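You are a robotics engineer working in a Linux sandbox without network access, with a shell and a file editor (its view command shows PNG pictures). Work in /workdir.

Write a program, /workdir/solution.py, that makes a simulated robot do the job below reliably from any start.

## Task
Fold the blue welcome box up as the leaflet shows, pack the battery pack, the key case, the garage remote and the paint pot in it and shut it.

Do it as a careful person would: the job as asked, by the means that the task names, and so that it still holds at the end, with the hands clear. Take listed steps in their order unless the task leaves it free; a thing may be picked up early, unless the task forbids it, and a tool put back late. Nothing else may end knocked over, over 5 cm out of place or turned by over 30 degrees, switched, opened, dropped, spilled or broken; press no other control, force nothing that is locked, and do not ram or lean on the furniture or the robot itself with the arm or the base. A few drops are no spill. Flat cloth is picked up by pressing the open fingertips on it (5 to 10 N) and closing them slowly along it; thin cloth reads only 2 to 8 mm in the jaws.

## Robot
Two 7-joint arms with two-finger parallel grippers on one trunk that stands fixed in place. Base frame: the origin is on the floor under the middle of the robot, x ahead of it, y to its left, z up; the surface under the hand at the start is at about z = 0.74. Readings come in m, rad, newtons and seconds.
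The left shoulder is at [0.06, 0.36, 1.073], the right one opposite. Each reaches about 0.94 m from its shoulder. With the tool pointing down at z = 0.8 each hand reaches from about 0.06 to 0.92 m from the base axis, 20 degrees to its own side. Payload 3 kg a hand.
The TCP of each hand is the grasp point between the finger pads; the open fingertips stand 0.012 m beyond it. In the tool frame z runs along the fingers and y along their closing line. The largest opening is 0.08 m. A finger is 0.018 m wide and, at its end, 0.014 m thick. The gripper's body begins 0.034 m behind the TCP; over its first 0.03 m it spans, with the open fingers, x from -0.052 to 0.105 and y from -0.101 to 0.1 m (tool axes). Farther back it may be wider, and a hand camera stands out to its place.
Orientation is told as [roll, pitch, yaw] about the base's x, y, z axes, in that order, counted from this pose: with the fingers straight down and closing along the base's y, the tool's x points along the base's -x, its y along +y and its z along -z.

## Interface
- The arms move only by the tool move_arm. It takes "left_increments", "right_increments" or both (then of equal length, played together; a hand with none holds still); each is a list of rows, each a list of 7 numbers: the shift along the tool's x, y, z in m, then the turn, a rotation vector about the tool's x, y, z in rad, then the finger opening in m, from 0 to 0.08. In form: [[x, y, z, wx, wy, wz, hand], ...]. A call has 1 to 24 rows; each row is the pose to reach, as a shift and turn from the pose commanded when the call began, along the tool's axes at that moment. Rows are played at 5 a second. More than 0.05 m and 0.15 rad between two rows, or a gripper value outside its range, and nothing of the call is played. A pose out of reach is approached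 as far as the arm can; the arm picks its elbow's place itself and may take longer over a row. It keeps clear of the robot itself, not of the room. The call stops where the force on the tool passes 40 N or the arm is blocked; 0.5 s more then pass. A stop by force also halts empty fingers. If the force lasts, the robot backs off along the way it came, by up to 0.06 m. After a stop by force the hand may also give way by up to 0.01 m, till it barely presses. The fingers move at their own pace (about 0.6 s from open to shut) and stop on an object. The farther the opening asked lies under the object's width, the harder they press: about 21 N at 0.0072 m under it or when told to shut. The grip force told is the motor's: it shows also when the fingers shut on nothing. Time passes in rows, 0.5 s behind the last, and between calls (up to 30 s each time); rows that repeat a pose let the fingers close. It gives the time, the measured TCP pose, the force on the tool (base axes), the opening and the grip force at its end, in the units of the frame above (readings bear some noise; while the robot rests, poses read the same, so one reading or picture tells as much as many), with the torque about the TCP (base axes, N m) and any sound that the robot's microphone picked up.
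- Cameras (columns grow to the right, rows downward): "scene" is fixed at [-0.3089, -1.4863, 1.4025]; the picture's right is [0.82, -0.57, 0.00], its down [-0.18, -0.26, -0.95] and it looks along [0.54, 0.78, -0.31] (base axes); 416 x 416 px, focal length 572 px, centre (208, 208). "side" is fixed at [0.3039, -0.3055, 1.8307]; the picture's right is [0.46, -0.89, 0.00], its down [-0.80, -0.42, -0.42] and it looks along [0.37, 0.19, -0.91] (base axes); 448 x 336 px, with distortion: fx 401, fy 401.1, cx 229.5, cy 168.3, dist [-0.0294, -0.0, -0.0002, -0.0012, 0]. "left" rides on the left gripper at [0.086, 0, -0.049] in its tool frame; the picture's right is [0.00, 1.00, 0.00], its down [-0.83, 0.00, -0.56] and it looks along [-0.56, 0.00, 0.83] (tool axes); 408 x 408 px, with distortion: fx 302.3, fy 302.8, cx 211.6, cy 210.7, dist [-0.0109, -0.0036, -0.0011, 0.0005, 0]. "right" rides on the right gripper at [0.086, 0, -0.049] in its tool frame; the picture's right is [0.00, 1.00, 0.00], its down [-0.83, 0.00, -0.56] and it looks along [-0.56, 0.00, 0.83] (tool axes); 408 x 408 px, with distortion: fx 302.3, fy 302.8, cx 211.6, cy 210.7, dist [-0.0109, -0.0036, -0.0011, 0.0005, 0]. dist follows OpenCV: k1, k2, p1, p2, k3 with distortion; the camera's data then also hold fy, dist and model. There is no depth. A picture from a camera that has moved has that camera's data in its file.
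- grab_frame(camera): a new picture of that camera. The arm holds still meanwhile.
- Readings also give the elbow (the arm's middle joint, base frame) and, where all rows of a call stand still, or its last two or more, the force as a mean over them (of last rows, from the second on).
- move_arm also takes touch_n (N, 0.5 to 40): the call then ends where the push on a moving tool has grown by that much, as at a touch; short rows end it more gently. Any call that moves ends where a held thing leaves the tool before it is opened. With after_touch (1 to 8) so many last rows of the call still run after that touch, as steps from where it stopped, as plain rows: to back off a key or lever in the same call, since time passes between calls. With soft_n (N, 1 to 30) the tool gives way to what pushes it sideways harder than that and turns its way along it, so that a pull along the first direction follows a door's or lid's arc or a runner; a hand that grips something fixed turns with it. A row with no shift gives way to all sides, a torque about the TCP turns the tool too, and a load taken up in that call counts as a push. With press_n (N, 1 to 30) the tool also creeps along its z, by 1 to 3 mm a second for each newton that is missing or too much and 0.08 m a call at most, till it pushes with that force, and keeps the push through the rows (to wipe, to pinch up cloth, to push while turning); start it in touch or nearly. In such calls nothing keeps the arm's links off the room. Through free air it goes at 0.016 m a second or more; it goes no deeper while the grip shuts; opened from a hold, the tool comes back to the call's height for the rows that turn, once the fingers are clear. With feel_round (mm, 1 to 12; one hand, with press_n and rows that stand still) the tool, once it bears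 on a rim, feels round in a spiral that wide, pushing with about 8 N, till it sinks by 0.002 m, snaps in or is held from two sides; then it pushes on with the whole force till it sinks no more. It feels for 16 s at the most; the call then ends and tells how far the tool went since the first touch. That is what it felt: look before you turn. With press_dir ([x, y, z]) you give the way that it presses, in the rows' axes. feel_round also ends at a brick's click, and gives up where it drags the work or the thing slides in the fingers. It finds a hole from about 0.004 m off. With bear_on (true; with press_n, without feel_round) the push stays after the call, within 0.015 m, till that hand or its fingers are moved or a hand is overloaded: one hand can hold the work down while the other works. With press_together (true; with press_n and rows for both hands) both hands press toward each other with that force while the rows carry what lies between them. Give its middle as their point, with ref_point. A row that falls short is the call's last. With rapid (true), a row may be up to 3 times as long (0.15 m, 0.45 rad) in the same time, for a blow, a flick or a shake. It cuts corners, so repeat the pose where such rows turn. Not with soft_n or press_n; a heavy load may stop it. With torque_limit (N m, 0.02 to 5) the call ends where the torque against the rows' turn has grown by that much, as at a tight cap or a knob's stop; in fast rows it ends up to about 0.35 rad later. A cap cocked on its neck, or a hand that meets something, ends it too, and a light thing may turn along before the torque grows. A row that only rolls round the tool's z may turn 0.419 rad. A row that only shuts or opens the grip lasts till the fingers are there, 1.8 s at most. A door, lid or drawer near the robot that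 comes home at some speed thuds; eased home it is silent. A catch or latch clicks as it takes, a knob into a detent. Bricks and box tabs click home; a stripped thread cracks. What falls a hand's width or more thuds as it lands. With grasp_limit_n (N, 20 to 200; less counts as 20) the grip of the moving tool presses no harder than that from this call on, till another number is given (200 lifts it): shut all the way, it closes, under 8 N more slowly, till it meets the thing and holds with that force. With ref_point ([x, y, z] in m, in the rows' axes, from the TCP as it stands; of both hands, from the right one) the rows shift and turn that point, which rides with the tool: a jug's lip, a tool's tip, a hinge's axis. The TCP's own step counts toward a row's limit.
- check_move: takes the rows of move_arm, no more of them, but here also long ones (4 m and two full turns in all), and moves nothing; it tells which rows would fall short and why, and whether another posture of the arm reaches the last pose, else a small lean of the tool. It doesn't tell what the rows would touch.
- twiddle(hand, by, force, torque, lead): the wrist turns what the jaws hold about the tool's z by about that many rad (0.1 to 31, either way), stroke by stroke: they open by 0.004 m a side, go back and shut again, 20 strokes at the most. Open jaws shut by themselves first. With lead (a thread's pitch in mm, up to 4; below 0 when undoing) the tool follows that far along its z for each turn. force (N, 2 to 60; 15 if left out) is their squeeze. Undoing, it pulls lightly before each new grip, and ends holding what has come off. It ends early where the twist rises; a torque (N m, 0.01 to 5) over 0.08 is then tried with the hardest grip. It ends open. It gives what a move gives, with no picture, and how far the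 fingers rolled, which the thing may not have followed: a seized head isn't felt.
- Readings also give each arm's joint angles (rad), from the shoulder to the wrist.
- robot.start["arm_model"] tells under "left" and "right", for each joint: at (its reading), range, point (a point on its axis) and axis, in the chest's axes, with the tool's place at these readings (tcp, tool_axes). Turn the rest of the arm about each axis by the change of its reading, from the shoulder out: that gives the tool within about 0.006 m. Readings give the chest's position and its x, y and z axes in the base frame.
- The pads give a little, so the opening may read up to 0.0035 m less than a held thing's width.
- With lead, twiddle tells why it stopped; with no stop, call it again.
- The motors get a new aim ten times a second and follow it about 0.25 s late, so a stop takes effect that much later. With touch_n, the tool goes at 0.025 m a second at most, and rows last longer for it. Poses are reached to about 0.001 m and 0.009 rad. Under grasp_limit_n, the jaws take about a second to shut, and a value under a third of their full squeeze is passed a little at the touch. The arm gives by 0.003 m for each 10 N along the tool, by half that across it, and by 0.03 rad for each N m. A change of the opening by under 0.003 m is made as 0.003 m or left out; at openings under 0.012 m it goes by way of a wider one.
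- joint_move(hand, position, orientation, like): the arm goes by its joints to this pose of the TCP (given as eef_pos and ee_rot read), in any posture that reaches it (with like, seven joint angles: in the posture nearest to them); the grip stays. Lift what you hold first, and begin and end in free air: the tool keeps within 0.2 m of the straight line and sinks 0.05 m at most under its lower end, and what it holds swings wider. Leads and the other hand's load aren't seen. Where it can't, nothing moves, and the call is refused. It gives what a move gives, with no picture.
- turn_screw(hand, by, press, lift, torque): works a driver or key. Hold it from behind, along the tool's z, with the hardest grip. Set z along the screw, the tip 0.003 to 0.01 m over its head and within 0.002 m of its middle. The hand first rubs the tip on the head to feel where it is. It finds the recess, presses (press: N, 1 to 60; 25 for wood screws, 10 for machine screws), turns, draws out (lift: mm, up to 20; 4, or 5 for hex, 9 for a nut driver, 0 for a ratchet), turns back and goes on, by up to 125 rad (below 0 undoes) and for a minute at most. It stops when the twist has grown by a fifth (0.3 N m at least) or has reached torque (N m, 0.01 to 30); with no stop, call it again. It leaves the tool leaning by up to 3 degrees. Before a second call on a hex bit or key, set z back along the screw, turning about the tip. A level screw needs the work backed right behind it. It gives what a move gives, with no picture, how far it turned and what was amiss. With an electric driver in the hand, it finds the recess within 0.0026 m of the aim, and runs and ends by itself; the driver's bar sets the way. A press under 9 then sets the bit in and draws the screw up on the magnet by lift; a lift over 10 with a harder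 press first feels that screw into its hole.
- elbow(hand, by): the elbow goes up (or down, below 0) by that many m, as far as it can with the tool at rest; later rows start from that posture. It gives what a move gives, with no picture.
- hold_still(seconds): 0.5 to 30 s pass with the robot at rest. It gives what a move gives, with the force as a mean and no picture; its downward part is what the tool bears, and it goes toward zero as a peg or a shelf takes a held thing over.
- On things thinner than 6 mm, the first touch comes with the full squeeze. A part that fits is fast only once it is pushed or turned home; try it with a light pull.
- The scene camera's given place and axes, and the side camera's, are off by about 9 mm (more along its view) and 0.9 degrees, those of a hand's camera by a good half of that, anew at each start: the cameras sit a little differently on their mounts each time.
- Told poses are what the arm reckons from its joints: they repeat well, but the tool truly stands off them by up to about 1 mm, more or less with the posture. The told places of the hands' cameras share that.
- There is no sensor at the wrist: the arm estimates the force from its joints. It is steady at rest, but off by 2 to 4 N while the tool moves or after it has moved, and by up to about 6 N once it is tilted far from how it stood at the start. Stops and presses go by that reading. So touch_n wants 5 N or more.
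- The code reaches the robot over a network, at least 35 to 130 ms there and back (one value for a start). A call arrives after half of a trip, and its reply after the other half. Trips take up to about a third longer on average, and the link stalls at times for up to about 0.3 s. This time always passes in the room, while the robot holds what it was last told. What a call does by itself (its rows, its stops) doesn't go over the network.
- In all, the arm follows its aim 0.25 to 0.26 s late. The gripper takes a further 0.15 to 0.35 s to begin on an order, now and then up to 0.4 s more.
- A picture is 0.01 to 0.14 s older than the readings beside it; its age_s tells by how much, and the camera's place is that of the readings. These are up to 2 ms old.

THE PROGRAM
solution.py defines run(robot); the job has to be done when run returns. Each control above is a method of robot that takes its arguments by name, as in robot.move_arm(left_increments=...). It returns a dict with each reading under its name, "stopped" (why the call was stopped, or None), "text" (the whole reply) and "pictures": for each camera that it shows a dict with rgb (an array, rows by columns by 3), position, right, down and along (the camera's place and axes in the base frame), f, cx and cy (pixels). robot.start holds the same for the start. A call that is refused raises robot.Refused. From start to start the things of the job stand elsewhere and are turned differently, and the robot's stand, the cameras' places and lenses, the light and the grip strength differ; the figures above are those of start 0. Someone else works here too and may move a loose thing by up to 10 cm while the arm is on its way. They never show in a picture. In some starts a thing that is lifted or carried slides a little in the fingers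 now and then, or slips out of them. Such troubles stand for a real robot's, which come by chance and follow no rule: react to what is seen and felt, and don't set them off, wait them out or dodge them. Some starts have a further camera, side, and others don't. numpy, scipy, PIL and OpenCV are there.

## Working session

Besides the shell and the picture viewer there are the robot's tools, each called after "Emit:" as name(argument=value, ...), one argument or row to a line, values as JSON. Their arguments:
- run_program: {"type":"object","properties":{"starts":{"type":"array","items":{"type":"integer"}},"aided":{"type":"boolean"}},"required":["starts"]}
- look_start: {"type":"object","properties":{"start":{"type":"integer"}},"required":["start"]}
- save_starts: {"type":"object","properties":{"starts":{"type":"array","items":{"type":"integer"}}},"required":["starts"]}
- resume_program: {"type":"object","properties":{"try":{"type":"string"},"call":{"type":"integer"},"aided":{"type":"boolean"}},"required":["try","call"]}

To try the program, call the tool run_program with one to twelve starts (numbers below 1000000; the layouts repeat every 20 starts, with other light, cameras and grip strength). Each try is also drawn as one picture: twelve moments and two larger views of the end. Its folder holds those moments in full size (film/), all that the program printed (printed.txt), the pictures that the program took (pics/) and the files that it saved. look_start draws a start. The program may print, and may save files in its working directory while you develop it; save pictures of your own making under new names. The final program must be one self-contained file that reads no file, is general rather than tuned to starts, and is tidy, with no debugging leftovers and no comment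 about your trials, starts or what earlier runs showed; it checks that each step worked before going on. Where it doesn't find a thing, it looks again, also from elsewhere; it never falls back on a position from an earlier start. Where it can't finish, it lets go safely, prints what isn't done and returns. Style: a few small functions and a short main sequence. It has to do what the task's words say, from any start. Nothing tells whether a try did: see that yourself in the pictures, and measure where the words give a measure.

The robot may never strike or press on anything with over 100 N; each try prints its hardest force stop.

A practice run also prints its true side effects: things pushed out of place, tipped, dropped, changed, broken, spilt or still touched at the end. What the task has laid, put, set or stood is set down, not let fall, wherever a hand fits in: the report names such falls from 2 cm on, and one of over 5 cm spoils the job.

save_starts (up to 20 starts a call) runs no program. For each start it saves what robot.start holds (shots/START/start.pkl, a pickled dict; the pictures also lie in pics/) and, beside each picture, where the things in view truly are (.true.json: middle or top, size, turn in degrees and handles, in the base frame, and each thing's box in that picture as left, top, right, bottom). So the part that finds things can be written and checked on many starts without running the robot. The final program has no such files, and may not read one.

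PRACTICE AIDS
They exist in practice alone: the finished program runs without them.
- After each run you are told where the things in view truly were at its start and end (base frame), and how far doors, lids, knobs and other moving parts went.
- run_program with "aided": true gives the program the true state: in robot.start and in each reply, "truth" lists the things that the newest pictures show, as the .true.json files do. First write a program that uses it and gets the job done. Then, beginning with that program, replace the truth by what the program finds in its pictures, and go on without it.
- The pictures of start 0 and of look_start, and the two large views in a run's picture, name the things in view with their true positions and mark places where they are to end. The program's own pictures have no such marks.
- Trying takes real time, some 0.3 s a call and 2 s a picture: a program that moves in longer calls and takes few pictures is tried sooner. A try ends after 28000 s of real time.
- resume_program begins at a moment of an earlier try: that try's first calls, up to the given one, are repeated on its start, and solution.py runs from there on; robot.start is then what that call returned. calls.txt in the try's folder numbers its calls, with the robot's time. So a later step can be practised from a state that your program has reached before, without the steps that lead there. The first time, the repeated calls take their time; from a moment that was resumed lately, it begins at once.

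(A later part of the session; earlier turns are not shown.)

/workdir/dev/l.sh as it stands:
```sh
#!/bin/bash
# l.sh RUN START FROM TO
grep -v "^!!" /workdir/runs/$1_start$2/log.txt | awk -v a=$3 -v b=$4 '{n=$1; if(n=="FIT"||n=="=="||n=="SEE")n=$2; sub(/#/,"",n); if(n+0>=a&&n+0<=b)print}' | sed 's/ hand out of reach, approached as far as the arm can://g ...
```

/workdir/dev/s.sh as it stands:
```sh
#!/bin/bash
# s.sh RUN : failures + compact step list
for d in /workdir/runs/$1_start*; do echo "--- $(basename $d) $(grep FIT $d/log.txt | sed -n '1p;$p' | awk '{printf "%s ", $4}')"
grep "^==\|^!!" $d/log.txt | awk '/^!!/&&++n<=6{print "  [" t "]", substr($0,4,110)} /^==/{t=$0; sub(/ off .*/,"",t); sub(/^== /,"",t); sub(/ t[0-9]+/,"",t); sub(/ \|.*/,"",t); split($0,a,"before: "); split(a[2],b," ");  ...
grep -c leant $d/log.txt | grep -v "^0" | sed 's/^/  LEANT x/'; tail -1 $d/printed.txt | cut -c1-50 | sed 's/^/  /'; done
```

Emit:
run_program(
  starts=[26,29,31,32,33,37],
  aided=true,
)

```text
start 26: the program ran to its end; ended at 755 s after 485 calls; force stops 1, the hardest at 40 N; side effects: none; picture: runs/060_start26/film.png
truly, at the start (base frame, m): blue welcome box middle [0.458, -0.094, 0.741], turned 27.0 degrees; battery pack middle [0.428, 0.443, 0.748], turned -8.0 degrees; blue welcome box inside top [0.457, -0.092, 0.743], turned 27.0 degrees; key case middle [0.488, -0.431, 0.749], turned 6.0 degrees; garage remote middle [0.609, -0.318, 0.748], turned -60.0 degrees; paint pot middle [0.328, 0.512, 0.75], turned 177.0 degrees; blue welcome box right lid wing middle [0.443, 0.168, 0.741], turned to 0.0 degrees (shut 90.0, open 0.0); leaflet middle [0.745, 0.077, 0.873], turned -81.0 degrees; blue welcome box right back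 ear middle [0.506, 0.066, 0.741], turned to 0.0 degrees (shut 90.0, open 0.0); blue welcome box lid middle [0.351, 0.117, 0.741], turned to 0.0 degrees (shut 90.0, open 0.0); blue welcome box right front ear middle [0.616, -0.151, 0.741], turned to -0.0 degrees (shut 90.0, open 0.0); blue welcome box inner wall middle [0.537, -0.25, 0.741], turned to 0.0 degrees (shut 90.0, open 0.0); blue welcome box back wall middle [0.403, 0.014, 0.741], turned to -0.0 degrees (shut 90.0, open 0.0); blue welcome box wall top middle [0.525, -0.226, 0.741], turned to -0.0 degrees (shut 90.0, open 0.0); blue welcome box front wall middle [0.513, -0.202, 0.741], turned to -0.0 degrees (shut 90.0, open 0.0); blue welcome box right side middle [0.561, -0.041, 0.741], turned to 0.0 degrees (shut 90.0, open 0.0)
truly, at the end (base frame, m): blue welcome box middle [0.429, -0.024, 0.741], turned 7.0 degrees; battery pack middle [0.393, 0.015, 0.751], turned -83.0 degrees; blue welcome box inside top [0.429, -0.023, 0.743], turned 7.0 degrees; key case middle [0.468, -0.057, 0.752], turned 97.0 degrees; garage remote middle [0.464, 0.024, 0.751], turned 6.0 degrees; paint pot middle [0.397, -0.064, 0.753], turned 159.0 degrees; blue welcome box wall top middle [0.44, -0.117, 0.79], turned to 86.7 degrees (shut 90.0, open 0.0); blue welcome box front wall middle [0.44, -0.121, 0.766], turned to 89.4 degrees (shut 90.0, open 0.0); blue welcome box inner wall middle [0.44, -0.114, 0.766], turned to 92.4 degrees (shut 90.0, open 0.0); blue welcome box lid flap middle [0.439, -0.109, 0.767], turned to 86.2 degrees (shut 90.0, open 0.0); blue welcome box left front ear middle [0.378, -0.124, 0.766], turned to 89.6 degrees (shut 90.0, open 0.0); blue welcome box right front ear middle [0.502, -0.11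, 0.766], turned to 89.6 degrees (shut 90.0, open 0.0); blue welcome box lid middle [0.429, -0.017, 0.788], turned to 93.5 degrees (shut 90.0, open 0.0); blue welcome box left lid wing middle [0.343, -0.03, 0.769], turned to 90.7 degrees (shut 90.0, open 0.0); blue welcome box right lid wing middle [0.515, -0.01, 0.769], turned to 91.2 degrees (shut 90.0, open 0.0); blue welcome box left side middle [0.338, -0.035, 0.766], turned to 89.3 degrees (shut 90.0, open 0.0)
truly, parts that move: blue welcome box right lid wing turns from 90 (shut) to 0 (open) degrees: 0 at the start, 0 to 172 on the way, 91.2 at the end; blue welcome box right back ear turns from 90 (shut) to 0 (open) degrees: 0 at the start, -0.1 to 168.4 on the way, 89.6 at the end; blue welcome box lid turns from 90 (shut) to 0 (open) degrees: 0 at the start, -2.4 to 93.5 on the way, 93.5 at the end; blue welcome box right front ear turns from 90 (shut) to 0 (open) degrees: -0 at the start, -0 to 168.9 on the way, 89.6 at the end; blue welcome box inner wall turns from 90 (shut) to 0 (open) degrees: 0 at the start, 0 to 110.4 on the way, 92.4 at the end; blue welcome box back wall turns from 90 (shut) to 0 (open) degrees: -0 at the start, -0.3 to 90.5 on the way, 87.4 at the end; blue welcome box wall top turns from 90 (shut) to 0 (open) degrees: -0 at the start, -0 to 96.3 on the way, 86.7 at the end; blue welcome box front wall turns from 90 (shut) to 0 (open) degrees: -0 at the start, -0.1 to 90.4 on the way, 89.4 at the end
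Could not fold the walls: stopped in row 1 (right hand): the force on the tool passed its limit at 40 N (the readings are from after the stop).
The box is folded, packed and shut.

start 29: the program ran to its end; ended at 690 s after 440 calls; force stops 0; side effects: none; picture: runs/060_start29/film.png
truly, at the start (base frame, m): blue welcome box middle [0.466, 0.065, 0.741], turned -25.0 degrees; battery pack middle [0.426, 0.471, 0.748], turned -173.0 degrees; blue welcome box inside top [0.466, 0.067, 0.743], turned -25.0 degrees; key case middle [0.642, -0.305, 0.749], turned 54.0 degrees; garage remote middle [0.715, -0.151, 0.748], turned 21.0 degrees; paint pot middle [0.521, 0.499, 0.75], turned -73.0 degrees; blue welcome box left lid wing middle [0.469, 0.327, 0.741], turned to 0.0 degrees (shut 90.0, open 0.0); blue welcome box lid middle [0.564, 0.28, 0.741], turned to 0.0 degrees (shut 90.0, open 0.0); blue welcome box lid flap middle [0.61, 0.381, 0.741], turned to 0.0 degrees (shut 90.0, open 0.0); blue welcome box right front ear middle [0.52, -0.094, 0.741], turned to -0.0 degrees (shut 90.0, open 0.0); blue welcome box front wall middle [0.415, -0.045, 0.741], turned to -0.0 degrees (shut 90.0, open 0.0); blue welcome box wall top middle [0.404, -0.07, 0.741], turned to -0.0 degrees (shut 90.0, open 0.0); blue welcome box inner wall middle [0.393, -0.094, 0.741], turned to 0.0 degrees (shut 90.0, open 0.0); blue welcome box right side middle [0.571, 0.017, 0.741], turned to 0.0 degrees (shut 90.0, open 0.0); blue welcome box left back ear middle [0.41, 0.222, 0.741], turned to 0.0 degrees (shut 90.0, open 0.0); blue welcome box back wall middle [0.516, 0.175, 0.741], turned to -0.0 degrees (shut 90.0, open 0.0)
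truly, at the end (base frame, m): blue welcome box middle [0.438, 0.054, 0.741], turned -9.0 degrees; battery pack middle [0.414, 0.102, 0.751], turned -99.0 degrees; blue welcome box inside top [0.438, 0.056, 0.743], turned -9.0 degrees; garage remote middle [0.485, 0.092, 0.751], turned -9.0 degrees; blue welcome box wall top middle [0.423, -0.038, 0.79], turned to 85.3 degrees (shut 90.0, open 0.0); blue welcome box front wall middle [0.423, -0.041, 0.766], turned to 89.4 degrees (shut 90.0, open 0.0); blue welcome box inner wall middle [0.424, -0.034, 0.766], turned to 93.8 degrees (shut 90.0, open 0.0); blue welcome box lid flap middle [0.425, -0.03, 0.767], turned to 86.2 degrees (shut 90.0, open 0.0); blue welcome box left front ear middle [0.362, -0.028, 0.766], turned to 89.6 degrees (shut 90.0, open 0.0); blue welcome box right front ear middle [0.485, -0.048, 0.766], turned to 89.6 degrees (shut 90.0, open 0.0); blue welcome box lid middle [0.439, 0.061, 0.788], turned to 93.5 degrees (shut 90.0, open 0.0); blue welcome box left lid wing middle [0.353, 0.072, 0.769], turned to 90.5 degrees (shut 90.0, open 0.0); blue welcome box right lid wing middle [0.524, 0.045, 0.769], turned to 90.6 degrees (shut 90.0, open 0.0); blue welcome box left side middle [0.347, 0.069, 0.766], turned to 89.3 degrees (shut 90.0, open 0.0); blue welcome box right side middle [0.529, 0.04, 0.766], turned to 89.3 degrees (shut 90.0, open 0.0); blue welcome box back wall middle [0.453, 0.151, 0.766], turned to 87.4 degrees (shut 90.0, open 0.0)
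truly, parts that move: blue welcome box left lid wing turns from 90 (shut) to 0 (open) degrees: 0 at the start, 0 to 172 on the way, 90.5 at the end; blue welcome box lid turns from 90 (shut) to 0 (open) degrees: 0 at the start, -2.2 to 93.5 on the way, 93.5 at the end; blue welcome box lid flap turns from 90 (shut) to 0 (open) degrees: 0 at the start, 0 to 110.5 on the way, 86.2 at the end; blue welcome box right front ear turns from 90 (shut) to 0 (open) degrees: -0 at the start, -0 to 168.5 on the way, 89.6 at the end; blue welcome box front wall turns from 90 (shut) to 0 (open) degrees: -0 at the start, -0.2 to 90.3 on the way, 89.4 at the end; blue welcome box wall top turns from 90 (shut) to 0 (open) degrees: -0 at the start, -0 to 93.2 on the way, 85.3 at the end; blue welcome box inner wall turns from 90 (shut) to 0 (open) degrees: 0 at the start, 0 to 110.7 on the way, 93.8 at the end; blue welcome box right side turns from 90 (shut) to 0 (open) degrees: 0 at the start, 0 to 91.8 on the way, 89.3 at the end
The box is folded, packed and shut.

start 31: the program ran to its end; ended at 734 s after 491 calls; force stops 1, the hardest at 40 N; side effects: none; picture: runs/060_start31/film.png
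truly, at the start (base frame, m): blue welcome box middle [0.555, 0.02, 0.741], turned 5.0 degrees; battery pack middle [0.566, 0.461, 0.748], turned -48.0 degrees; blue welcome box inside top [0.554, 0.021, 0.743], turned 5.0 degrees; key case middle [0.608, -0.233, 0.749], turned 119.0 degrees; garage remote middle [0.592, -0.393, 0.748], turned -24.0 degrees; paint pot middle [0.704, 0.388, 0.75], turned 135.0 degrees; blue welcome box lid middle [0.532, 0.255, 0.741], turned to 0.0 degrees (shut 90.0, open 0.0); blue welcome box back wall middle [0.543, 0.14, 0.741], turned to -0.0 degrees (shut 90.0, open 0.0); blue welcome box right lid wing middle [0.637, 0.268, 0.741], turned to 0.0 degrees (shut 90.0, open 0.0); blue welcome box left lid wing middle [0.426, 0.248, 0.741], turned to 0.0 degrees (shut 90.0, open 0.0); blue welcome box lid flap middle [0.522, 0.365, 0.741], turned to 0.0 degrees (shut 90.0, open 0.0); blue welcome box right back ear middle [0.658, 0.15, 0.741], turned to 0.0 degrees (shut 90.0, open 0.0); blue welcome box left back ear middle [0.428, 0.128, 0.741], turned to 0.0 degrees (shut 90.0, open 0.0); blue welcome box inner wall middle [0.571, -0.155, 0.741], turned to 0.0 degrees (shut 90.0, open 0.0); blue welcome box wall top middle [0.569, -0.128, 0.741], turned to -0.0 degrees (shut 90.0, open 0.0); blue welcome box right front ear middle [0.681, -0.091, 0.741], turned to -0.0 degrees (shut 90.0, open 0.0)
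truly, at the end (base frame, m): blue welcome box middle [0.529, -0.005, 0.741], turned 1.0 degrees; battery pack middle [0.498, 0.039, 0.751], turned -89.0 degrees; blue welcome box inside top [0.529, -0.003, 0.743], turned 1.0 degrees; key case middle [0.565, -0.039, 0.752], turned 91.0 degrees; garage remote middle [0.57, 0.04, 0.751], turned 0.0 degrees; paint pot middle [0.493, -0.039, 0.753], turned 135.0 degrees; blue welcome box wall top middle [0.53, -0.098, 0.79], turned to 86.8 degrees (shut 90.0, open 0.0); blue welcome box front wall middle [0.53, -0.101, 0.766], turned to 89.4 degrees (shut 90.0, open 0.0); blue welcome box inner wall middle [0.53, -0.094, 0.766], turned to 92.4 degrees (shut 90.0, open 0.0); blue welcome box lid flap middle [0.53, -0.09, 0.767], turned to 86.3 degrees (shut 90.0, open 0.0); blue welcome box left front ear middle [0.468, -0.099, 0.766], turned to 89.6 degrees (shut 90.0, open 0.0); blue welcome box right front ear middle [0.593, -0.097, 0.766], turned to 89.6 degrees (shut 90.0, open 0.0); blue welcome box lid middle [0.529, 0.003, 0.788], turned to 93.4 degrees (shut 90.0, open 0.0); blue welcome box left lid wing middle [0.443, -0.001, 0.769], turned to 90.7 degrees (shut 90.0, open 0.0); blue welcome box right lid wing middle [0.616, 0.0, 0.769], turned to 90.4 degrees (shut 90.0, open 0.0); blue welcome box left side middle [0.438, -0.005, 0.766], turned to 89.3 degrees (shut 90.0, open 0.0)
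truly, parts that move: blue welcome box lid turns from 90 (shut) to 0 (open) degrees: 0 at the start, -2.3 to 93.4 on the way, 93.4 at the end; blue welcome box back wall turns from 90 (shut) to 0 (open) degrees: -0 at the start, -0.2 to 90.5 on the way, 87.4 at the end; blue welcome box right lid wing turns from 90 (shut) to 0 (open) degrees: 0 at the start, 0 to 172 on the way, 90.4 at the end; blue welcome box left lid wing turns from 90 (shut) to 0 (open) degrees: 0 at the start, 0 to 172 on the way, 90.7 at the end; blue welcome box lid flap turns from 90 (shut) to 0 (open) degrees: 0 at the start, 0 to 110.9 on the way, 86.3 at the end; blue welcome box right back ear turns from 90 (shut) to 0 (open) degrees: 0 at the start, 0 to 168.3 on the way, 89.5 at the end; blue welcome box left back ear turns from 90 (shut) to 0 (open) degrees: 0 at the start, -0.1 to 168.4 on the way, 89.5 at the end; blue welcome box inner wall turns from 90 (shut) to 0 (open) degrees: 0 at the start, 0 to 110.7 on the way, 92.4 at the end
Could not fold the near front ear: stopped in row 2 (right hand): the force on the tool passed its limit at 40 N (the readings are from after the stop).
The box is folded, packed and shut.

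start 32: the program ran to its end; ended at 739 s after 461 calls; force stops 0; side effects: none; picture: runs/060_start32/film.png
truly, at the start (base frame, m): blue welcome box middle [0.522, -0.104, 0.741], turned -12.0 degrees; battery pack middle [0.579, 0.457, 0.748], turned -167.0 degrees; blue welcome box inside top [0.523, -0.102, 0.743], turned -12.0 degrees; key case middle [0.592, -0.489, 0.749], turned 64.0 degrees; garage remote middle [0.724, -0.079, 0.748], turned -170.0 degrees; paint pot middle [0.605, 0.335, 0.75], turned -120.0 degrees; blue welcome box lid flap middle [0.593, 0.236, 0.741], turned to 0.0 degrees (shut 90.0, open 0.0); blue welcome box lid middle [0.57, 0.128, 0.741], turned to 0.0 degrees (shut 90.0, open 0.0); blue welcome box right lid wing middle [0.675, 0.109, 0.741], turned to 0.0 degrees (shut 90.0, open 0.0); blue welcome box front wall middle [0.498, -0.222, 0.741], turned to -0.0 degrees (shut 90.0, open 0.0); blue welcome box wall top middle [0.492, -0.249, 0.741], turned to -0.0 degrees (shut 90.0, open 0.0); blue welcome box inner wall middle [0.487, -0.275, 0.741], turned to 0.0 degrees (shut 90.0, open 0.0); blue welcome box right front ear middle [0.611, -0.247, 0.741], turned to -0.0 degrees (shut 90.0, open 0.0); blue welcome box left lid wing middle [0.467, 0.152, 0.741], turned to 0.0 degrees (shut 90.0, open 0.0); blue welcome box right side middle [0.636, -0.127, 0.741], turned to 0.0 degrees (shut 90.0, open 0.0); blue welcome box left front ear middle [0.384, -0.2, 0.741], turned to -0.0 degrees (shut 90.0, open 0.0)
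truly, at the end (base frame, m): blue welcome box middle [0.519, -0.047, 0.741], turned 0.0 degrees; battery pack middle [0.488, -0.003, 0.751], turned -91.0 degrees; blue welcome box inside top [0.519, -0.045, 0.743], turned 0.0 degrees; key case middle [0.555, -0.083, 0.752], turned 89.0 degrees; garage remote middle [0.56, -0.003, 0.751], turned 179.0 degrees; paint pot middle [0.483, -0.081, 0.753], turned -120.0 degrees; blue welcome box wall top middle [0.519, -0.14, 0.79], turned to 83.1 degrees (shut 90.0, open 0.0); blue welcome box front wall middle [0.519, -0.144, 0.766], turned to 89.4 degrees (shut 90.0, open 0.0); blue welcome box inner wall middle [0.519, -0.137, 0.767], turned to 96.0 degrees (shut 90.0, open 0.0); blue welcome box lid flap middle [0.519, -0.132, 0.768], turned to 86.5 degrees (shut 90.0, open 0.0); blue welcome box right front ear middle [0.581, -0.14, 0.766], turned to 89.6 degrees (shut 90.0, open 0.0); blue welcome box left front ear middle [0.456, -0.14, 0.766], turned to 89.6 degrees (shut 90.0, open 0.0); blue welcome box lid middle [0.519, -0.04, 0.788], turned to 93.2 degrees (shut 90.0, open 0.0); blue welcome box right lid wing middle [0.606, -0.043, 0.77], turned to 90.8 degrees (shut 90.0, open 0.0); blue welcome box left lid wing middle [0.432, -0.042, 0.77], turned to 90.7 degrees (shut 90.0, open 0.0); blue welcome box right side middle [0.611, -0.047, 0.766], turned to 89.3 degrees (shut 90.0, open 0.0)
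truly, parts that move: blue welcome box lid flap turns from 90 (shut) to 0 (open) degrees: 0 at the start, 0 to 110.4 on the way, 86.5 at the end; blue welcome box lid turns from 90 (shut) to 0 (open) degrees: 0 at the start, -2.4 to 93.2 on the way, 93.2 at the end; blue welcome box right lid wing turns from 90 (shut) to 0 (open) degrees: 0 at the start, 0 to 172 on the way, 90.8 at the end; blue welcome box front wall turns from 90 (shut) to 0 (open) degrees: -0 at the start, -0.1 to 90.5 on the way, 89.4 at the end; blue welcome box wall top turns from 90 (shut) to 0 (open) degrees: -0 at the start, -0 to 84 on the way, 83.1 at the end; blue welcome box inner wall turns from 90 (shut) to 0 (open) degrees: 0 at the start, 0 to 111.2 on the way, 96 at the end; blue welcome box right front ear turns from 90 (shut) to 0 (open) degrees: -0 at the start, -0 to 168.4 on the way, 89.6 at the end; blue welcome box left lid wing turns from 90 (shut) to 0 (open) degrees: 0 at the start, 0 to 172 on the way, 90.7 at the end
The box is folded, packed and shut.

start 33: the program ran to its end; ended at 776 s after 506 calls; force stops 0; side effects: none; picture: runs/060_start33/film.png
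truly, at the start (base frame, m): blue welcome box middle [0.603, -0.135, 0.741], turned 18.0 degrees; battery pack middle [0.562, 0.476, 0.748], turned -172.0 degrees; blue welcome box inside top [0.603, -0.133, 0.743], turned 18.0 degrees; key case middle [0.607, -0.408, 0.749], turned -88.0 degrees; garage remote middle [0.425, -0.297, 0.748], turned -166.0 degrees; paint pot middle [0.52, 0.4, 0.75], turned -135.0 degrees; blue welcome box left front ear middle [0.531, -0.286, 0.741], turned to -0.0 degrees (shut 90.0, open 0.0); blue welcome box left side middle [0.493, -0.17, 0.741], turned to 0.0 degrees (shut 90.0, open 0.0); blue welcome box front wall middle [0.64, -0.25, 0.741], turned to -0.0 degrees (shut 90.0, open 0.0); blue welcome box wall top middle [0.648, -0.276, 0.741], turned to -0.0 degrees (shut 90.0, open 0.0); blue welcome box inner wall middle [0.657, -0.301, 0.741], turned to 0.0 degrees (shut 90.0, open 0.0); blue welcome box left back ear middle [0.457, -0.055, 0.741], turned to 0.0 degrees (shut 90.0, open 0.0); blue welcome box back wall middle [0.566, -0.02, 0.741], turned to -0.0 degrees (shut 90.0, open 0.0); blue welcome box right front ear middle [0.751, -0.216, 0.741], turned to -0.0 degrees (shut 90.0, open 0.0); blue welcome box right side middle [0.713, -0.099, 0.741], turned to 0.0 degrees (shut 90.0, open 0.0); blue welcome box right lid wing middle [0.631, 0.126, 0.741], turned to 0.0 degrees (shut 90.0, open 0.0)
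truly, at the end (base frame, m): blue welcome box middle [0.52, -0.044, 0.741], turned 0.0 degrees; battery pack middle [0.489, 0.001, 0.751], turned -90.0 degrees; blue welcome box inside top [0.52, -0.042, 0.743], turned 0.0 degrees; key case middle [0.553, -0.08, 0.752], turned -89.0 degrees; garage remote middle [0.56, -0.001, 0.751], turned 180.0 degrees; paint pot middle [0.485, -0.079, 0.753], turned -135.0 degrees; blue welcome box wall top middle [0.52, -0.137, 0.79], turned to 85.8 degrees (shut 90.0, open 0.0); blue welcome box front wall middle [0.52, -0.14, 0.766], turned to 89.4 degrees (shut 90.0, open 0.0); blue welcome box inner wall middle [0.52, -0.133, 0.766], turned to 93.3 degrees (shut 90.0, open 0.0); blue welcome box lid flap middle [0.52, -0.129, 0.768], turned to 86.5 degrees (shut 90.0, open 0.0); blue welcome box right front ear middle [0.583, -0.137, 0.766], turned to 89.6 degrees (shut 90.0, open 0.0); blue welcome box left front ear middle [0.457, -0.137, 0.766], turned to 89.6 degrees (shut 90.0, open 0.0); blue welcome box lid middle [0.52, -0.036, 0.789], turned to 93.1 degrees (shut 90.0, open 0.0); blue welcome box right lid wing middle [0.607, -0.04, 0.77], turned to 90.6 degrees (shut 90.0, open 0.0); blue welcome box left lid wing middle [0.433, -0.039, 0.77], turned to 90.4 degrees (shut 90.0, open 0.0); blue welcome box right side middle [0.612, -0.044, 0.766], turned to 89.3 degrees (shut 90.0, open 0.0)
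truly, parts that move: blue welcome box left front ear turns from 90 (shut) to 0 (open) degrees: -0 at the start, -0 to 169 on the way, 89.6 at the end; blue welcome box left side turns from 90 (shut) to 0 (open) degrees: 0 at the start, -0.2 to 92 on the way, 88.9 at the end; blue welcome box front wall turns from 90 (shut) to 0 (open) degrees: -0 at the start, -0.2 to 90 on the way, 89.4 at the end; blue welcome box wall top turns from 90 (shut) to 0 (open) degrees: -0 at the start, -0 to 86.1 on the way, 85.8 at the end; blue welcome box inner wall turns from 90 (shut) to 0 (open) degrees: 0 at the start, 0 to 111.6 on the way, 93.3 at the end; blue welcome box left back ear turns from 90 (shut) to 0 (open) degrees: 0 at the start, 0 to 168.5 on the way, 89.6 at the end; blue welcome box back wall turns from 90 (shut) to 0 (open) degrees: -0 at the start, -0.2 to 90.5 on the way, 87.4 at the end; blue welcome box right front ear turns from 90 (shut) to 0 (open) degrees: -0 at the start, -0 to 168.4 on the way, 89.6 at the end
Could not fold the far front ear: the far front ear stands at 0 degrees.
The box is folded, packed and shut.

start 37: the program ran to its end; ended at 389 s after 244 calls; force stops 1, the hardest at 40 N; side effects: none; picture: runs/060_start37/film.png
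truly, at the start (base frame, m): blue welcome box middle [0.543, -0.107, 0.741], turned -8.0 degrees; battery pack middle [0.574, 0.475, 0.748], turned -162.0 degrees; blue welcome box inside top [0.543, -0.105, 0.743], turned -8.0 degrees; key case middle [0.752, -0.246, 0.749], turned -51.0 degrees; garage remote middle [0.527, -0.409, 0.748], turned 61.0 degrees; paint pot middle [0.612, 0.356, 0.75], turned -145.0 degrees; blue welcome box inner wall middle [0.519, -0.28, 0.741], turned to 0.0 degrees (shut 90.0, open 0.0); blue welcome box wall top middle [0.523, -0.253, 0.741], turned to -0.0 degrees (shut 90.0, open 0.0); blue welcome box lid flap middle [0.59, 0.237, 0.741], turned to 0.0 degrees (shut 90.0, open 0.0); blue welcome box front wall middle [0.526, -0.226, 0.741], turned to -0.0 degrees (shut 90.0, open 0.0); blue welcome box left front ear middle [0.412, -0.212, 0.741], turned to -0.0 degrees (shut 90.0, open 0.0); blue welcome box lid middle [0.575, 0.127, 0.741], turned to 0.0 degrees (shut 90.0, open 0.0); blue welcome box right lid wing middle [0.68, 0.116, 0.741], turned to 0.0 degrees (shut 90.0, open 0.0); blue welcome box right front ear middle [0.641, -0.244, 0.741], turned to -0.0 degrees (shut 90.0, open 0.0); blue welcome box left lid wing middle [0.47, 0.145, 0.741], turned to 0.0 degrees (shut 90.0, open 0.0); leaflet middle [0.829, 0.037, 0.873], turned -102.0 degrees
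truly, at the end (base frame, m): blue welcome box middle [0.507, -0.044, 0.741], turned -4.0 degrees; battery pack middle [0.574, 0.475, 0.748], turned -162.0 degrees; blue welcome box inside top [0.507, -0.042, 0.743], turned -4.0 degrees; key case middle [0.752, -0.246, 0.749], turned -51.0 degrees; garage remote middle [0.527, -0.409, 0.748], turned 61.0 degrees; paint pot middle [0.649, 0.393, 0.75], turned -145.0 degrees; blue welcome box wall top middle [0.5, -0.137, 0.79], turned to 78.4 degrees (shut 90.0, open 0.0); blue welcome box inner wall middle [0.501, -0.133, 0.767], turned to 100.5 degrees (shut 90.0, open 0.0); blue welcome box front wall middle [0.5, -0.14, 0.766], turned to 89.5 degrees (shut 90.0, open 0.0); blue welcome box left front ear middle [0.438, -0.133, 0.766], turned to 89.6 degrees (shut 90.0, open 0.0); blue welcome box right front ear middle [0.563, -0.141, 0.766], turned to 89.6 degrees (shut 90.0, open 0.0); blue welcome box left side middle [0.415, -0.037, 0.766], turned to 88.6 degrees (shut 90.0, open 0.0); blue welcome box lid middle [0.523, 0.192, 0.741], turned to 0.0 degrees (shut 90.0, open 0.0); blue welcome box right lid wing middle [0.629, 0.188, 0.744], turned to 7.4 degrees (shut 90.0, open 0.0); blue welcome box right side middle [0.599, -0.05, 0.766], turned to 88.6 degrees (shut 90.0, open 0.0); blue welcome box lid flap middle [0.531, 0.303, 0.742], turned to 0.1 degrees (shut 90.0, open 0.0)
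truly, parts that move: blue welcome box inner wall turns from 90 (shut) to 0 (open) degrees: 0 at the start, 0 to 110.1 on the way, 100.5 at the end; blue welcome box wall top turns from 90 (shut) to 0 (open) degrees: -0 at the start, -0 to 81.9 on the way, 78.4 at the end; blue welcome box lid flap turns from 90 (shut) to 0 (open) degrees: 0 at the start, 0 to 0.1 on the way, 0.1 at the end; blue welcome box front wall turns from 90 (shut) to 0 (open) degrees: -0 at the start, -0.1 to 90 on the way, 89.5 at the end; blue welcome box left front ear turns from 90 (shut) to 0 (open) degrees: -0 at the start, -0 to 168.1 on the way, 89.6 at the end; blue welcome box lid turns from 90 (shut) to 0 (open) degrees: 0 at the start, -0.2 to 0.9 on the way, 0 at the end; blue welcome box right lid wing turns from 90 (shut) to 0 (open) degrees: 0 at the start, 0 to 38 on the way, 7.4 at the end; blue welcome box right front ear turns from 90 (shut) to 0 (open) degrees: -0 at the start, -0 to 169.3 on the way, 89.6 at the end
Could not crease the wings: stopped in row 1 (left hand): the force on the tool passed its limit at 40 N (the readings are from after the stop).
Could not crease the wings: stopped in row 10 (left hand): the arm was blocked (forearm on something outside).
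Could not crease the wings: stopped in row 2 (left hand): the arm was blocked (forearm on something outside).
Could not crease the wings: stopped in row 2 (left hand): the arm was blocked (forearm on something outside).
Not done: crease the wings, slide the box aside, fold the flap, fold the near wing, fold the far wing, slide the box back, pack the battery pack, pack the key case, pack the garage remote, pack the paint pot, crease the back wall, shut the lid
```

```bash
cd /workdir && dev/s.sh 060
```

```text
--- 060_start26 457.5,-93.4,27.0 429.4,-23.8,6.6 
  [#123 fold the walls] #157 stopped in row 1 (right hand): the force on the tool passed its limit at 40 N (the readings are from afte
  [#409 pack the paint pot] #426 stopped in row 23 (left hand): the force on the tool changed by as much as was asked -0.77,0.37,0.19,2.62
  END #485 gap 55#145 wall 591#427 j6 -0.2 0.01
  The box is folded, packed and shut.
--- 060_start29 465.7,65.5,-24.6 438.3,55.5,-9.2 
  [#361 pack the garage remote] #378 stopped in row 22 (right hand): the force on the tool changed by as much as was asked -0.47,-0.33,0.63,2.
  END #440 gap 45#197 wall 632#420 j6 -0.13 -0.4
  The box is folded, packed and shut.
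--- 060_start31 555.1,20.5,5.4 529.9,-3.9,0.0 
  [#38 fold the near front ear] #49 stopped in row 2 (right hand): the force on the tool passed its limit at 40 N (the readings are from after
  END #491 gap 51#190 wall 580#470 j6 0.02 0.08
  The box is folded, packed and shut.
--- 060_start32 523.6,-102.9,-11.8 520.5,-46.0,-0.4 
  [#343 pack the key case] #360 stopped in row 22 (right hand): the force on the tool changed by as much as was asked 0.33,-0.28,-0.21,2.
  END #461 gap 54#159 wall 536#440 j6 -0.01 0.05
  The box is folded, packed and shut.
--- 060_start33 603.2,-134.2,17.8 520.1,-43.6,-0.0 
  [#81 fold the far front ear] #104 the far front ear stands at 0 degrees -0.34,-0.00,0.46,2.51,0.01,0.64,-1.45 -0.24,0.05,0.55,2.44,-0.05,0.
  END #506 gap 50#191 wall 543#398 j6 -0.01 0.04
  The box is folded, packed and shut.
--- 060_start37 543.3,-106.2,-7.8 505.9,-41.6,-3.7 
  [#224 crease the wings] #239 stopped in row 1 (left hand): the force on the tool passed its limit at 40 N (the readings are from after
  [#224 crease the wings] #242 stopped in row 10 (left hand): the arm was blocked (forearm on something outside) -1.31,0.60,1.62,2.26,-0
  [#224 crease the wings] #243 stopped in row 2 (left hand): the arm was blocked (forearm on something outside) -1.28,0.62,1.63,2.25,-0.
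  [#224 crease the wings] #244 stopped in row 2 (left hand): the arm was blocked (forearm on something outside) -1.25,0.64,1.64,2.25,-0.
  END #244 gap 52#169 wall 606#244 j6 0.14 0.03
  LEANT x3
  Not done: crease the wings, slide the box aside, f
```

```bash
cd /workdir && dev/l.sh 060 26 150 160; echo; dev/l.sh 060 31 40 50; echo; dev/l.sh 060 33 82 104; echo;  dev/l.sh 060 37 205 243
```

```text
  #152 join_sides L[-0,93,38 d1.4,-0.9,6.9 F1,1,21 g78] ls=92 @434.4,-20.2,5.9
  #153 lift R[15,-94,70 d0.2,-0.5,-0.2 F0,0,0 g80] rs=90
  #156 raise_sides R[0,-95,41 d-0.3,0.2,5.5 F-5,-1,18 g79]
  #157 raise_sides R[-0,-94,49 d0.0,0.0,0.0 F2,-2,5 g78] ls=88 rs=89 stopped in row 1 (right hand):  at 40 N 
  #158 let_go R[-0,-94,49 d0.0,0.3,0.2 F1,-1,3 g78]
  #159 lift L[3,91,130 d-1.0,0.6,-2.8 F1,-1,1 g80] R[-0,-93,130 d-1.0,-0.8,-2.9 F1,0,1 g78] ls=52 rs=53

  #41 bear L[-35,138,-2 d1.6,-0.4,6.4 F-1,2,16 g80]
  #42 bear L[-36,138,-4 d2.0,-0.7,7.3 F0,2,18 g80]
  #45 bear R[-117,-131,-0 d0.6,0.3,3.5 F0,0,10 g0]
  #49 feel_edge R[-112,-168,1 d0.0,0.0,0.0 F-1,1,-0 g6] stopped in row 2 (right hand):  at 40 N 
  #50 let_go R[-112,-168,1 d0.1,0.1,-0.2 F-2,1,-1 g46] @561.3,24.2,8.1

  #84 bear L[30,138,-2 d1.0,0.0,6.4 F-4,2,15 g80]
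  #85 bear L[30,139,-4 d1.5,-0.3,7.7 F-2,1,16 g80]
  #86 bear L[29,139,-5 d2.0,-0.5,8.9 F-0,0,18 g80]
  #89 bear R[114,-130,0 d0.9,-0.3,3.4 F-0,-2,6 g0]
  #90 bear R[114,-130,-1 d1.5,-0.0,4.7 F-1,-1,10 g0]
  #94 feel_edge R[112,-168,1 d0.4,-0.1,0.2 F1,-1,-0 g0]
  #95 feel_edge R[112,-166,1 d-0.1,-0.1,0.4 F1,-1,-0 g0]
  #96 feel_edge R[112,-160,1 d0.0,-2.1,-0.0 F1,-4,-0 g0]
  #98 fold_over R[112,-48,14 d0.4,0.1,0.0 F-1,-0,0 g0]
  #99 fold_over R[112,-137,78 d-0.1,-0.2,0.4 F1,-1,0 g0]
 FIT #104 True 519.6,-39.5,0.2 err -0.1,0.2,0.0 262/264 219/224

  #206 roll_front R[-0,-122,75 d-0.6,-0.2,1.7 F-1,-2,4 g32] fw=64 iw=12 wt=56
  #207 roll_front R[-0,-91,55 d-0.4,-0.2,1.6 F1,0,4 g32] fw=84 wt=77
  #208 roll_front R[-0,-95,24 d0.5,1.4,3.1 F0,3,7 g33] fw=88 iw=76 ls=88 rs=88
  #209 pinch_front R[-0,-95,28 d-0.6,-0.0,-1.1 F1,3,-2 g9] fw=90 iw=110 wt=70 @505.4,-41.7,-3.7
  #210 latch_front R[-0,-96,28 d-0.5,0.5,-0.9 F1,4,-2 g9]
  #211 bear R[-3,-97,-4 d3.0,2.0,9.9 F1,3,22 g9] iw=103 wt=77
  #212 bear R[-4,-98,-6 d3.6,2.4,11.8 F3,4,22 g9]
  #213 bear R[-5,-98,-8 d4.4,2.9,14.0 F-0,3,31 g9] iw=102 ls=89 wt=79
  #214 latch_front R[-0,-95,24 d-0.4,-0.5,-0.2 F2,1,-1 g30] iw=98 wt=81 heard: click, click
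  #218 bear R[-3,-95,41 d2.4,1.8,11.0 F2,2,25 g80]
  #219 lift R[-1,-93,85 d0.0,-0.2,-0.3 F1,1,1 g80] iw=97 wt=82
 FIT #224 True 505.9,-41.6,-3.7  185/188 221/224 fw=90(90) wt=86(82) iw=94(97) ls=88 rs=89(89)
== #224 t353 crease the wings off -0.1,-1.2,0.1 -0.2,-2.0,-0.4 | before: gap 52#169 wall 460#222 j6 0.23,0.07
  #227 crack_wings R[-0,-95,6 d-0.1,0.2,0.0 F2,1,1 g9] iw=99 @505.5,-42.9,-3.8
  #230 bear L[98,245,-5 d1.8,-0.7,7.7 F1,1,16 g80]
  #231 bear L[97,245,-7 d2.7,-1.0,9.6 F1,0,20 g80]
  #232 bear L[96,245,-8 d3.1,-1.0,10.5 F1,1,22 g80]
  #233 crack_wings R[23,-95,64 d-0.1,0.7,0.1 F2,5,-2 g9] iw=100 rlw=38 wt=81 @525.7,-44.6,-4.2
  #234 crack_wings R[-0,-95,6 d0.1,-0.3,0.6 F3,2,0 g9] rlw=0 @506.5,-43.9,-3.8
  #235 crack_wings R[-0,-95,6 d0.0,-0.5,0.4 F2,1,3 g40] wt=79
  #239 crack_wings R[0,-95,17 d0.0,0.0,0.0 F1,1,-0 g9] iw=101 rlw=3 stopped in row 1 (left hand):  at 40 N 
  #240 let_go R[0,-95,17 d-0.0,0.0,0.1 F0,1,-0 g46] wt=78
  #241 lift L[101,243,130 d-1.2,0.3,-2.1 F1,1,1 g80] R[0,-95,130 d-0.5,0.8,-0.4 F1,0,0 g46] rlw=7
  #242 hover L[27,281,239 d0.0,0.0,0.0 F1,2,-0 g80] R[-26,-82,240 d0.0,0.0,0.0 F-1,1,-0 g80] the left forearm leant on something, up to 95 N hardest press of base, trunk 
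  #243 hover L[24,264,243 d0.0,0.0,0.0 F0,1,0 g80] R[-27,-81,242 d0.0,0.0,0.0 F0,1,-1 g80] the left forearm leant on something, up to 79 N hardest press of base, trunk or
```

```bash
cd /workdir && grep "wt=[0-9]*\( \|$\)\|click" runs/060_start32/log.txt | grep -v FIT | cut -c1-170 | tail -22
```

```text
  #186 curl_front R[-0,-152,83 d-0.2,-1.8,0.9 F0,-4,2 g0] fw=40 iw=13 wt=34
  #187 curl_front R[-0,-220,35 d0.1,-0.4,-0.1 F-1,-1,-1 g0] fw=14 iw=1 wt=12
  #194 roll_front R[-0,-123,76 d0.3,-0.4,2.1 F-1,-0,5 g32] fw=63 iw=12 wt=56
  #195 roll_front R[-0,-92,56 d0.2,0.3,1.8 F1,-1,3 g32] fw=84 lfe=89 rfe=89 wt=77
  #197 pinch_front R[-0,-95,28 d0.0,0.7,-0.7 F0,2,-2 g9] fw=90 iw=111 wt=69
  #199 bear R[-4,-97,-4 d3.5,1.9,10.3 F-0,0,22 g9] iw=106 wt=74
  #201 bear R[-5,-98,-7 d4.8,2.4,13.3 F-1,0,28 g9] iw=104 wt=77
  #202 latch_front R[-0,-95,24 d0.3,0.2,0.1 F-1,2,0 g30] iw=99 wt=80 heard: click, click
  #206 bear R[-3,-95,41 d2.9,1.9,10.7 F-1,2,25 g80] iw=97 lfe=90 wt=82
  #221 crack_wings R[-0,-95,6 d-0.3,-0.1,0.7 F1,0,1 g40] wt=80
  #232 crack_wings R[-0,-95,18 d0.3,-0.3,0.6 F-2,-1,1 g9] llw=-0 l=0 wt=79 @524.4,-43.2,-0.1
  #233 crack_wings R[-0,-95,18 d0.0,-0.5,-0.4 F-1,-1,0 g40] wt=78
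  #242 bear R[-3,-95,41 d3.2,1.3,10.7 F1,1,25 g80] iw=97 wt=82
  #243 lift R[-0,-94,85 d0.5,-0.5,0.0 F0,-1,-1 g80] iw=96 wt=83
  #250 slide R[-0,-95,25 d0.3,-0.1,-0.1 F1,1,-0 g40] wt=82 @518.7,-202.4,0.2
  #315 slide R[-0,-95,25 d-0.4,0.1,-0.4 F0,-0,-0 g40] wt=80
  #323 bear R[-3,-95,41 d2.1,2.0,10.5 F-1,-0,26 g80] iw=96 rfe=91 wt=83
  #324 lift R[-1,-93,85 d-0.9,0.2,-0.1 F-1,0,-1 g80] iw=95 ls=89 rfe=90 rs=89 wt=84
  #426 crease_back L[-0,317,79 d0.3,-0.7,0.4 F0,-1,3 g40] iw=97 l=-1 lf=58 wt=83
  #427 crease_back R[-0,-95,25 d-0.2,0.6,0.2 F-2,1,-0 g30] wt=82
  #436 bear R[-3,-95,41 d2.8,2.0,10.5 F-1,2,25 g80] iw=96 rfe=91 wt=83
```

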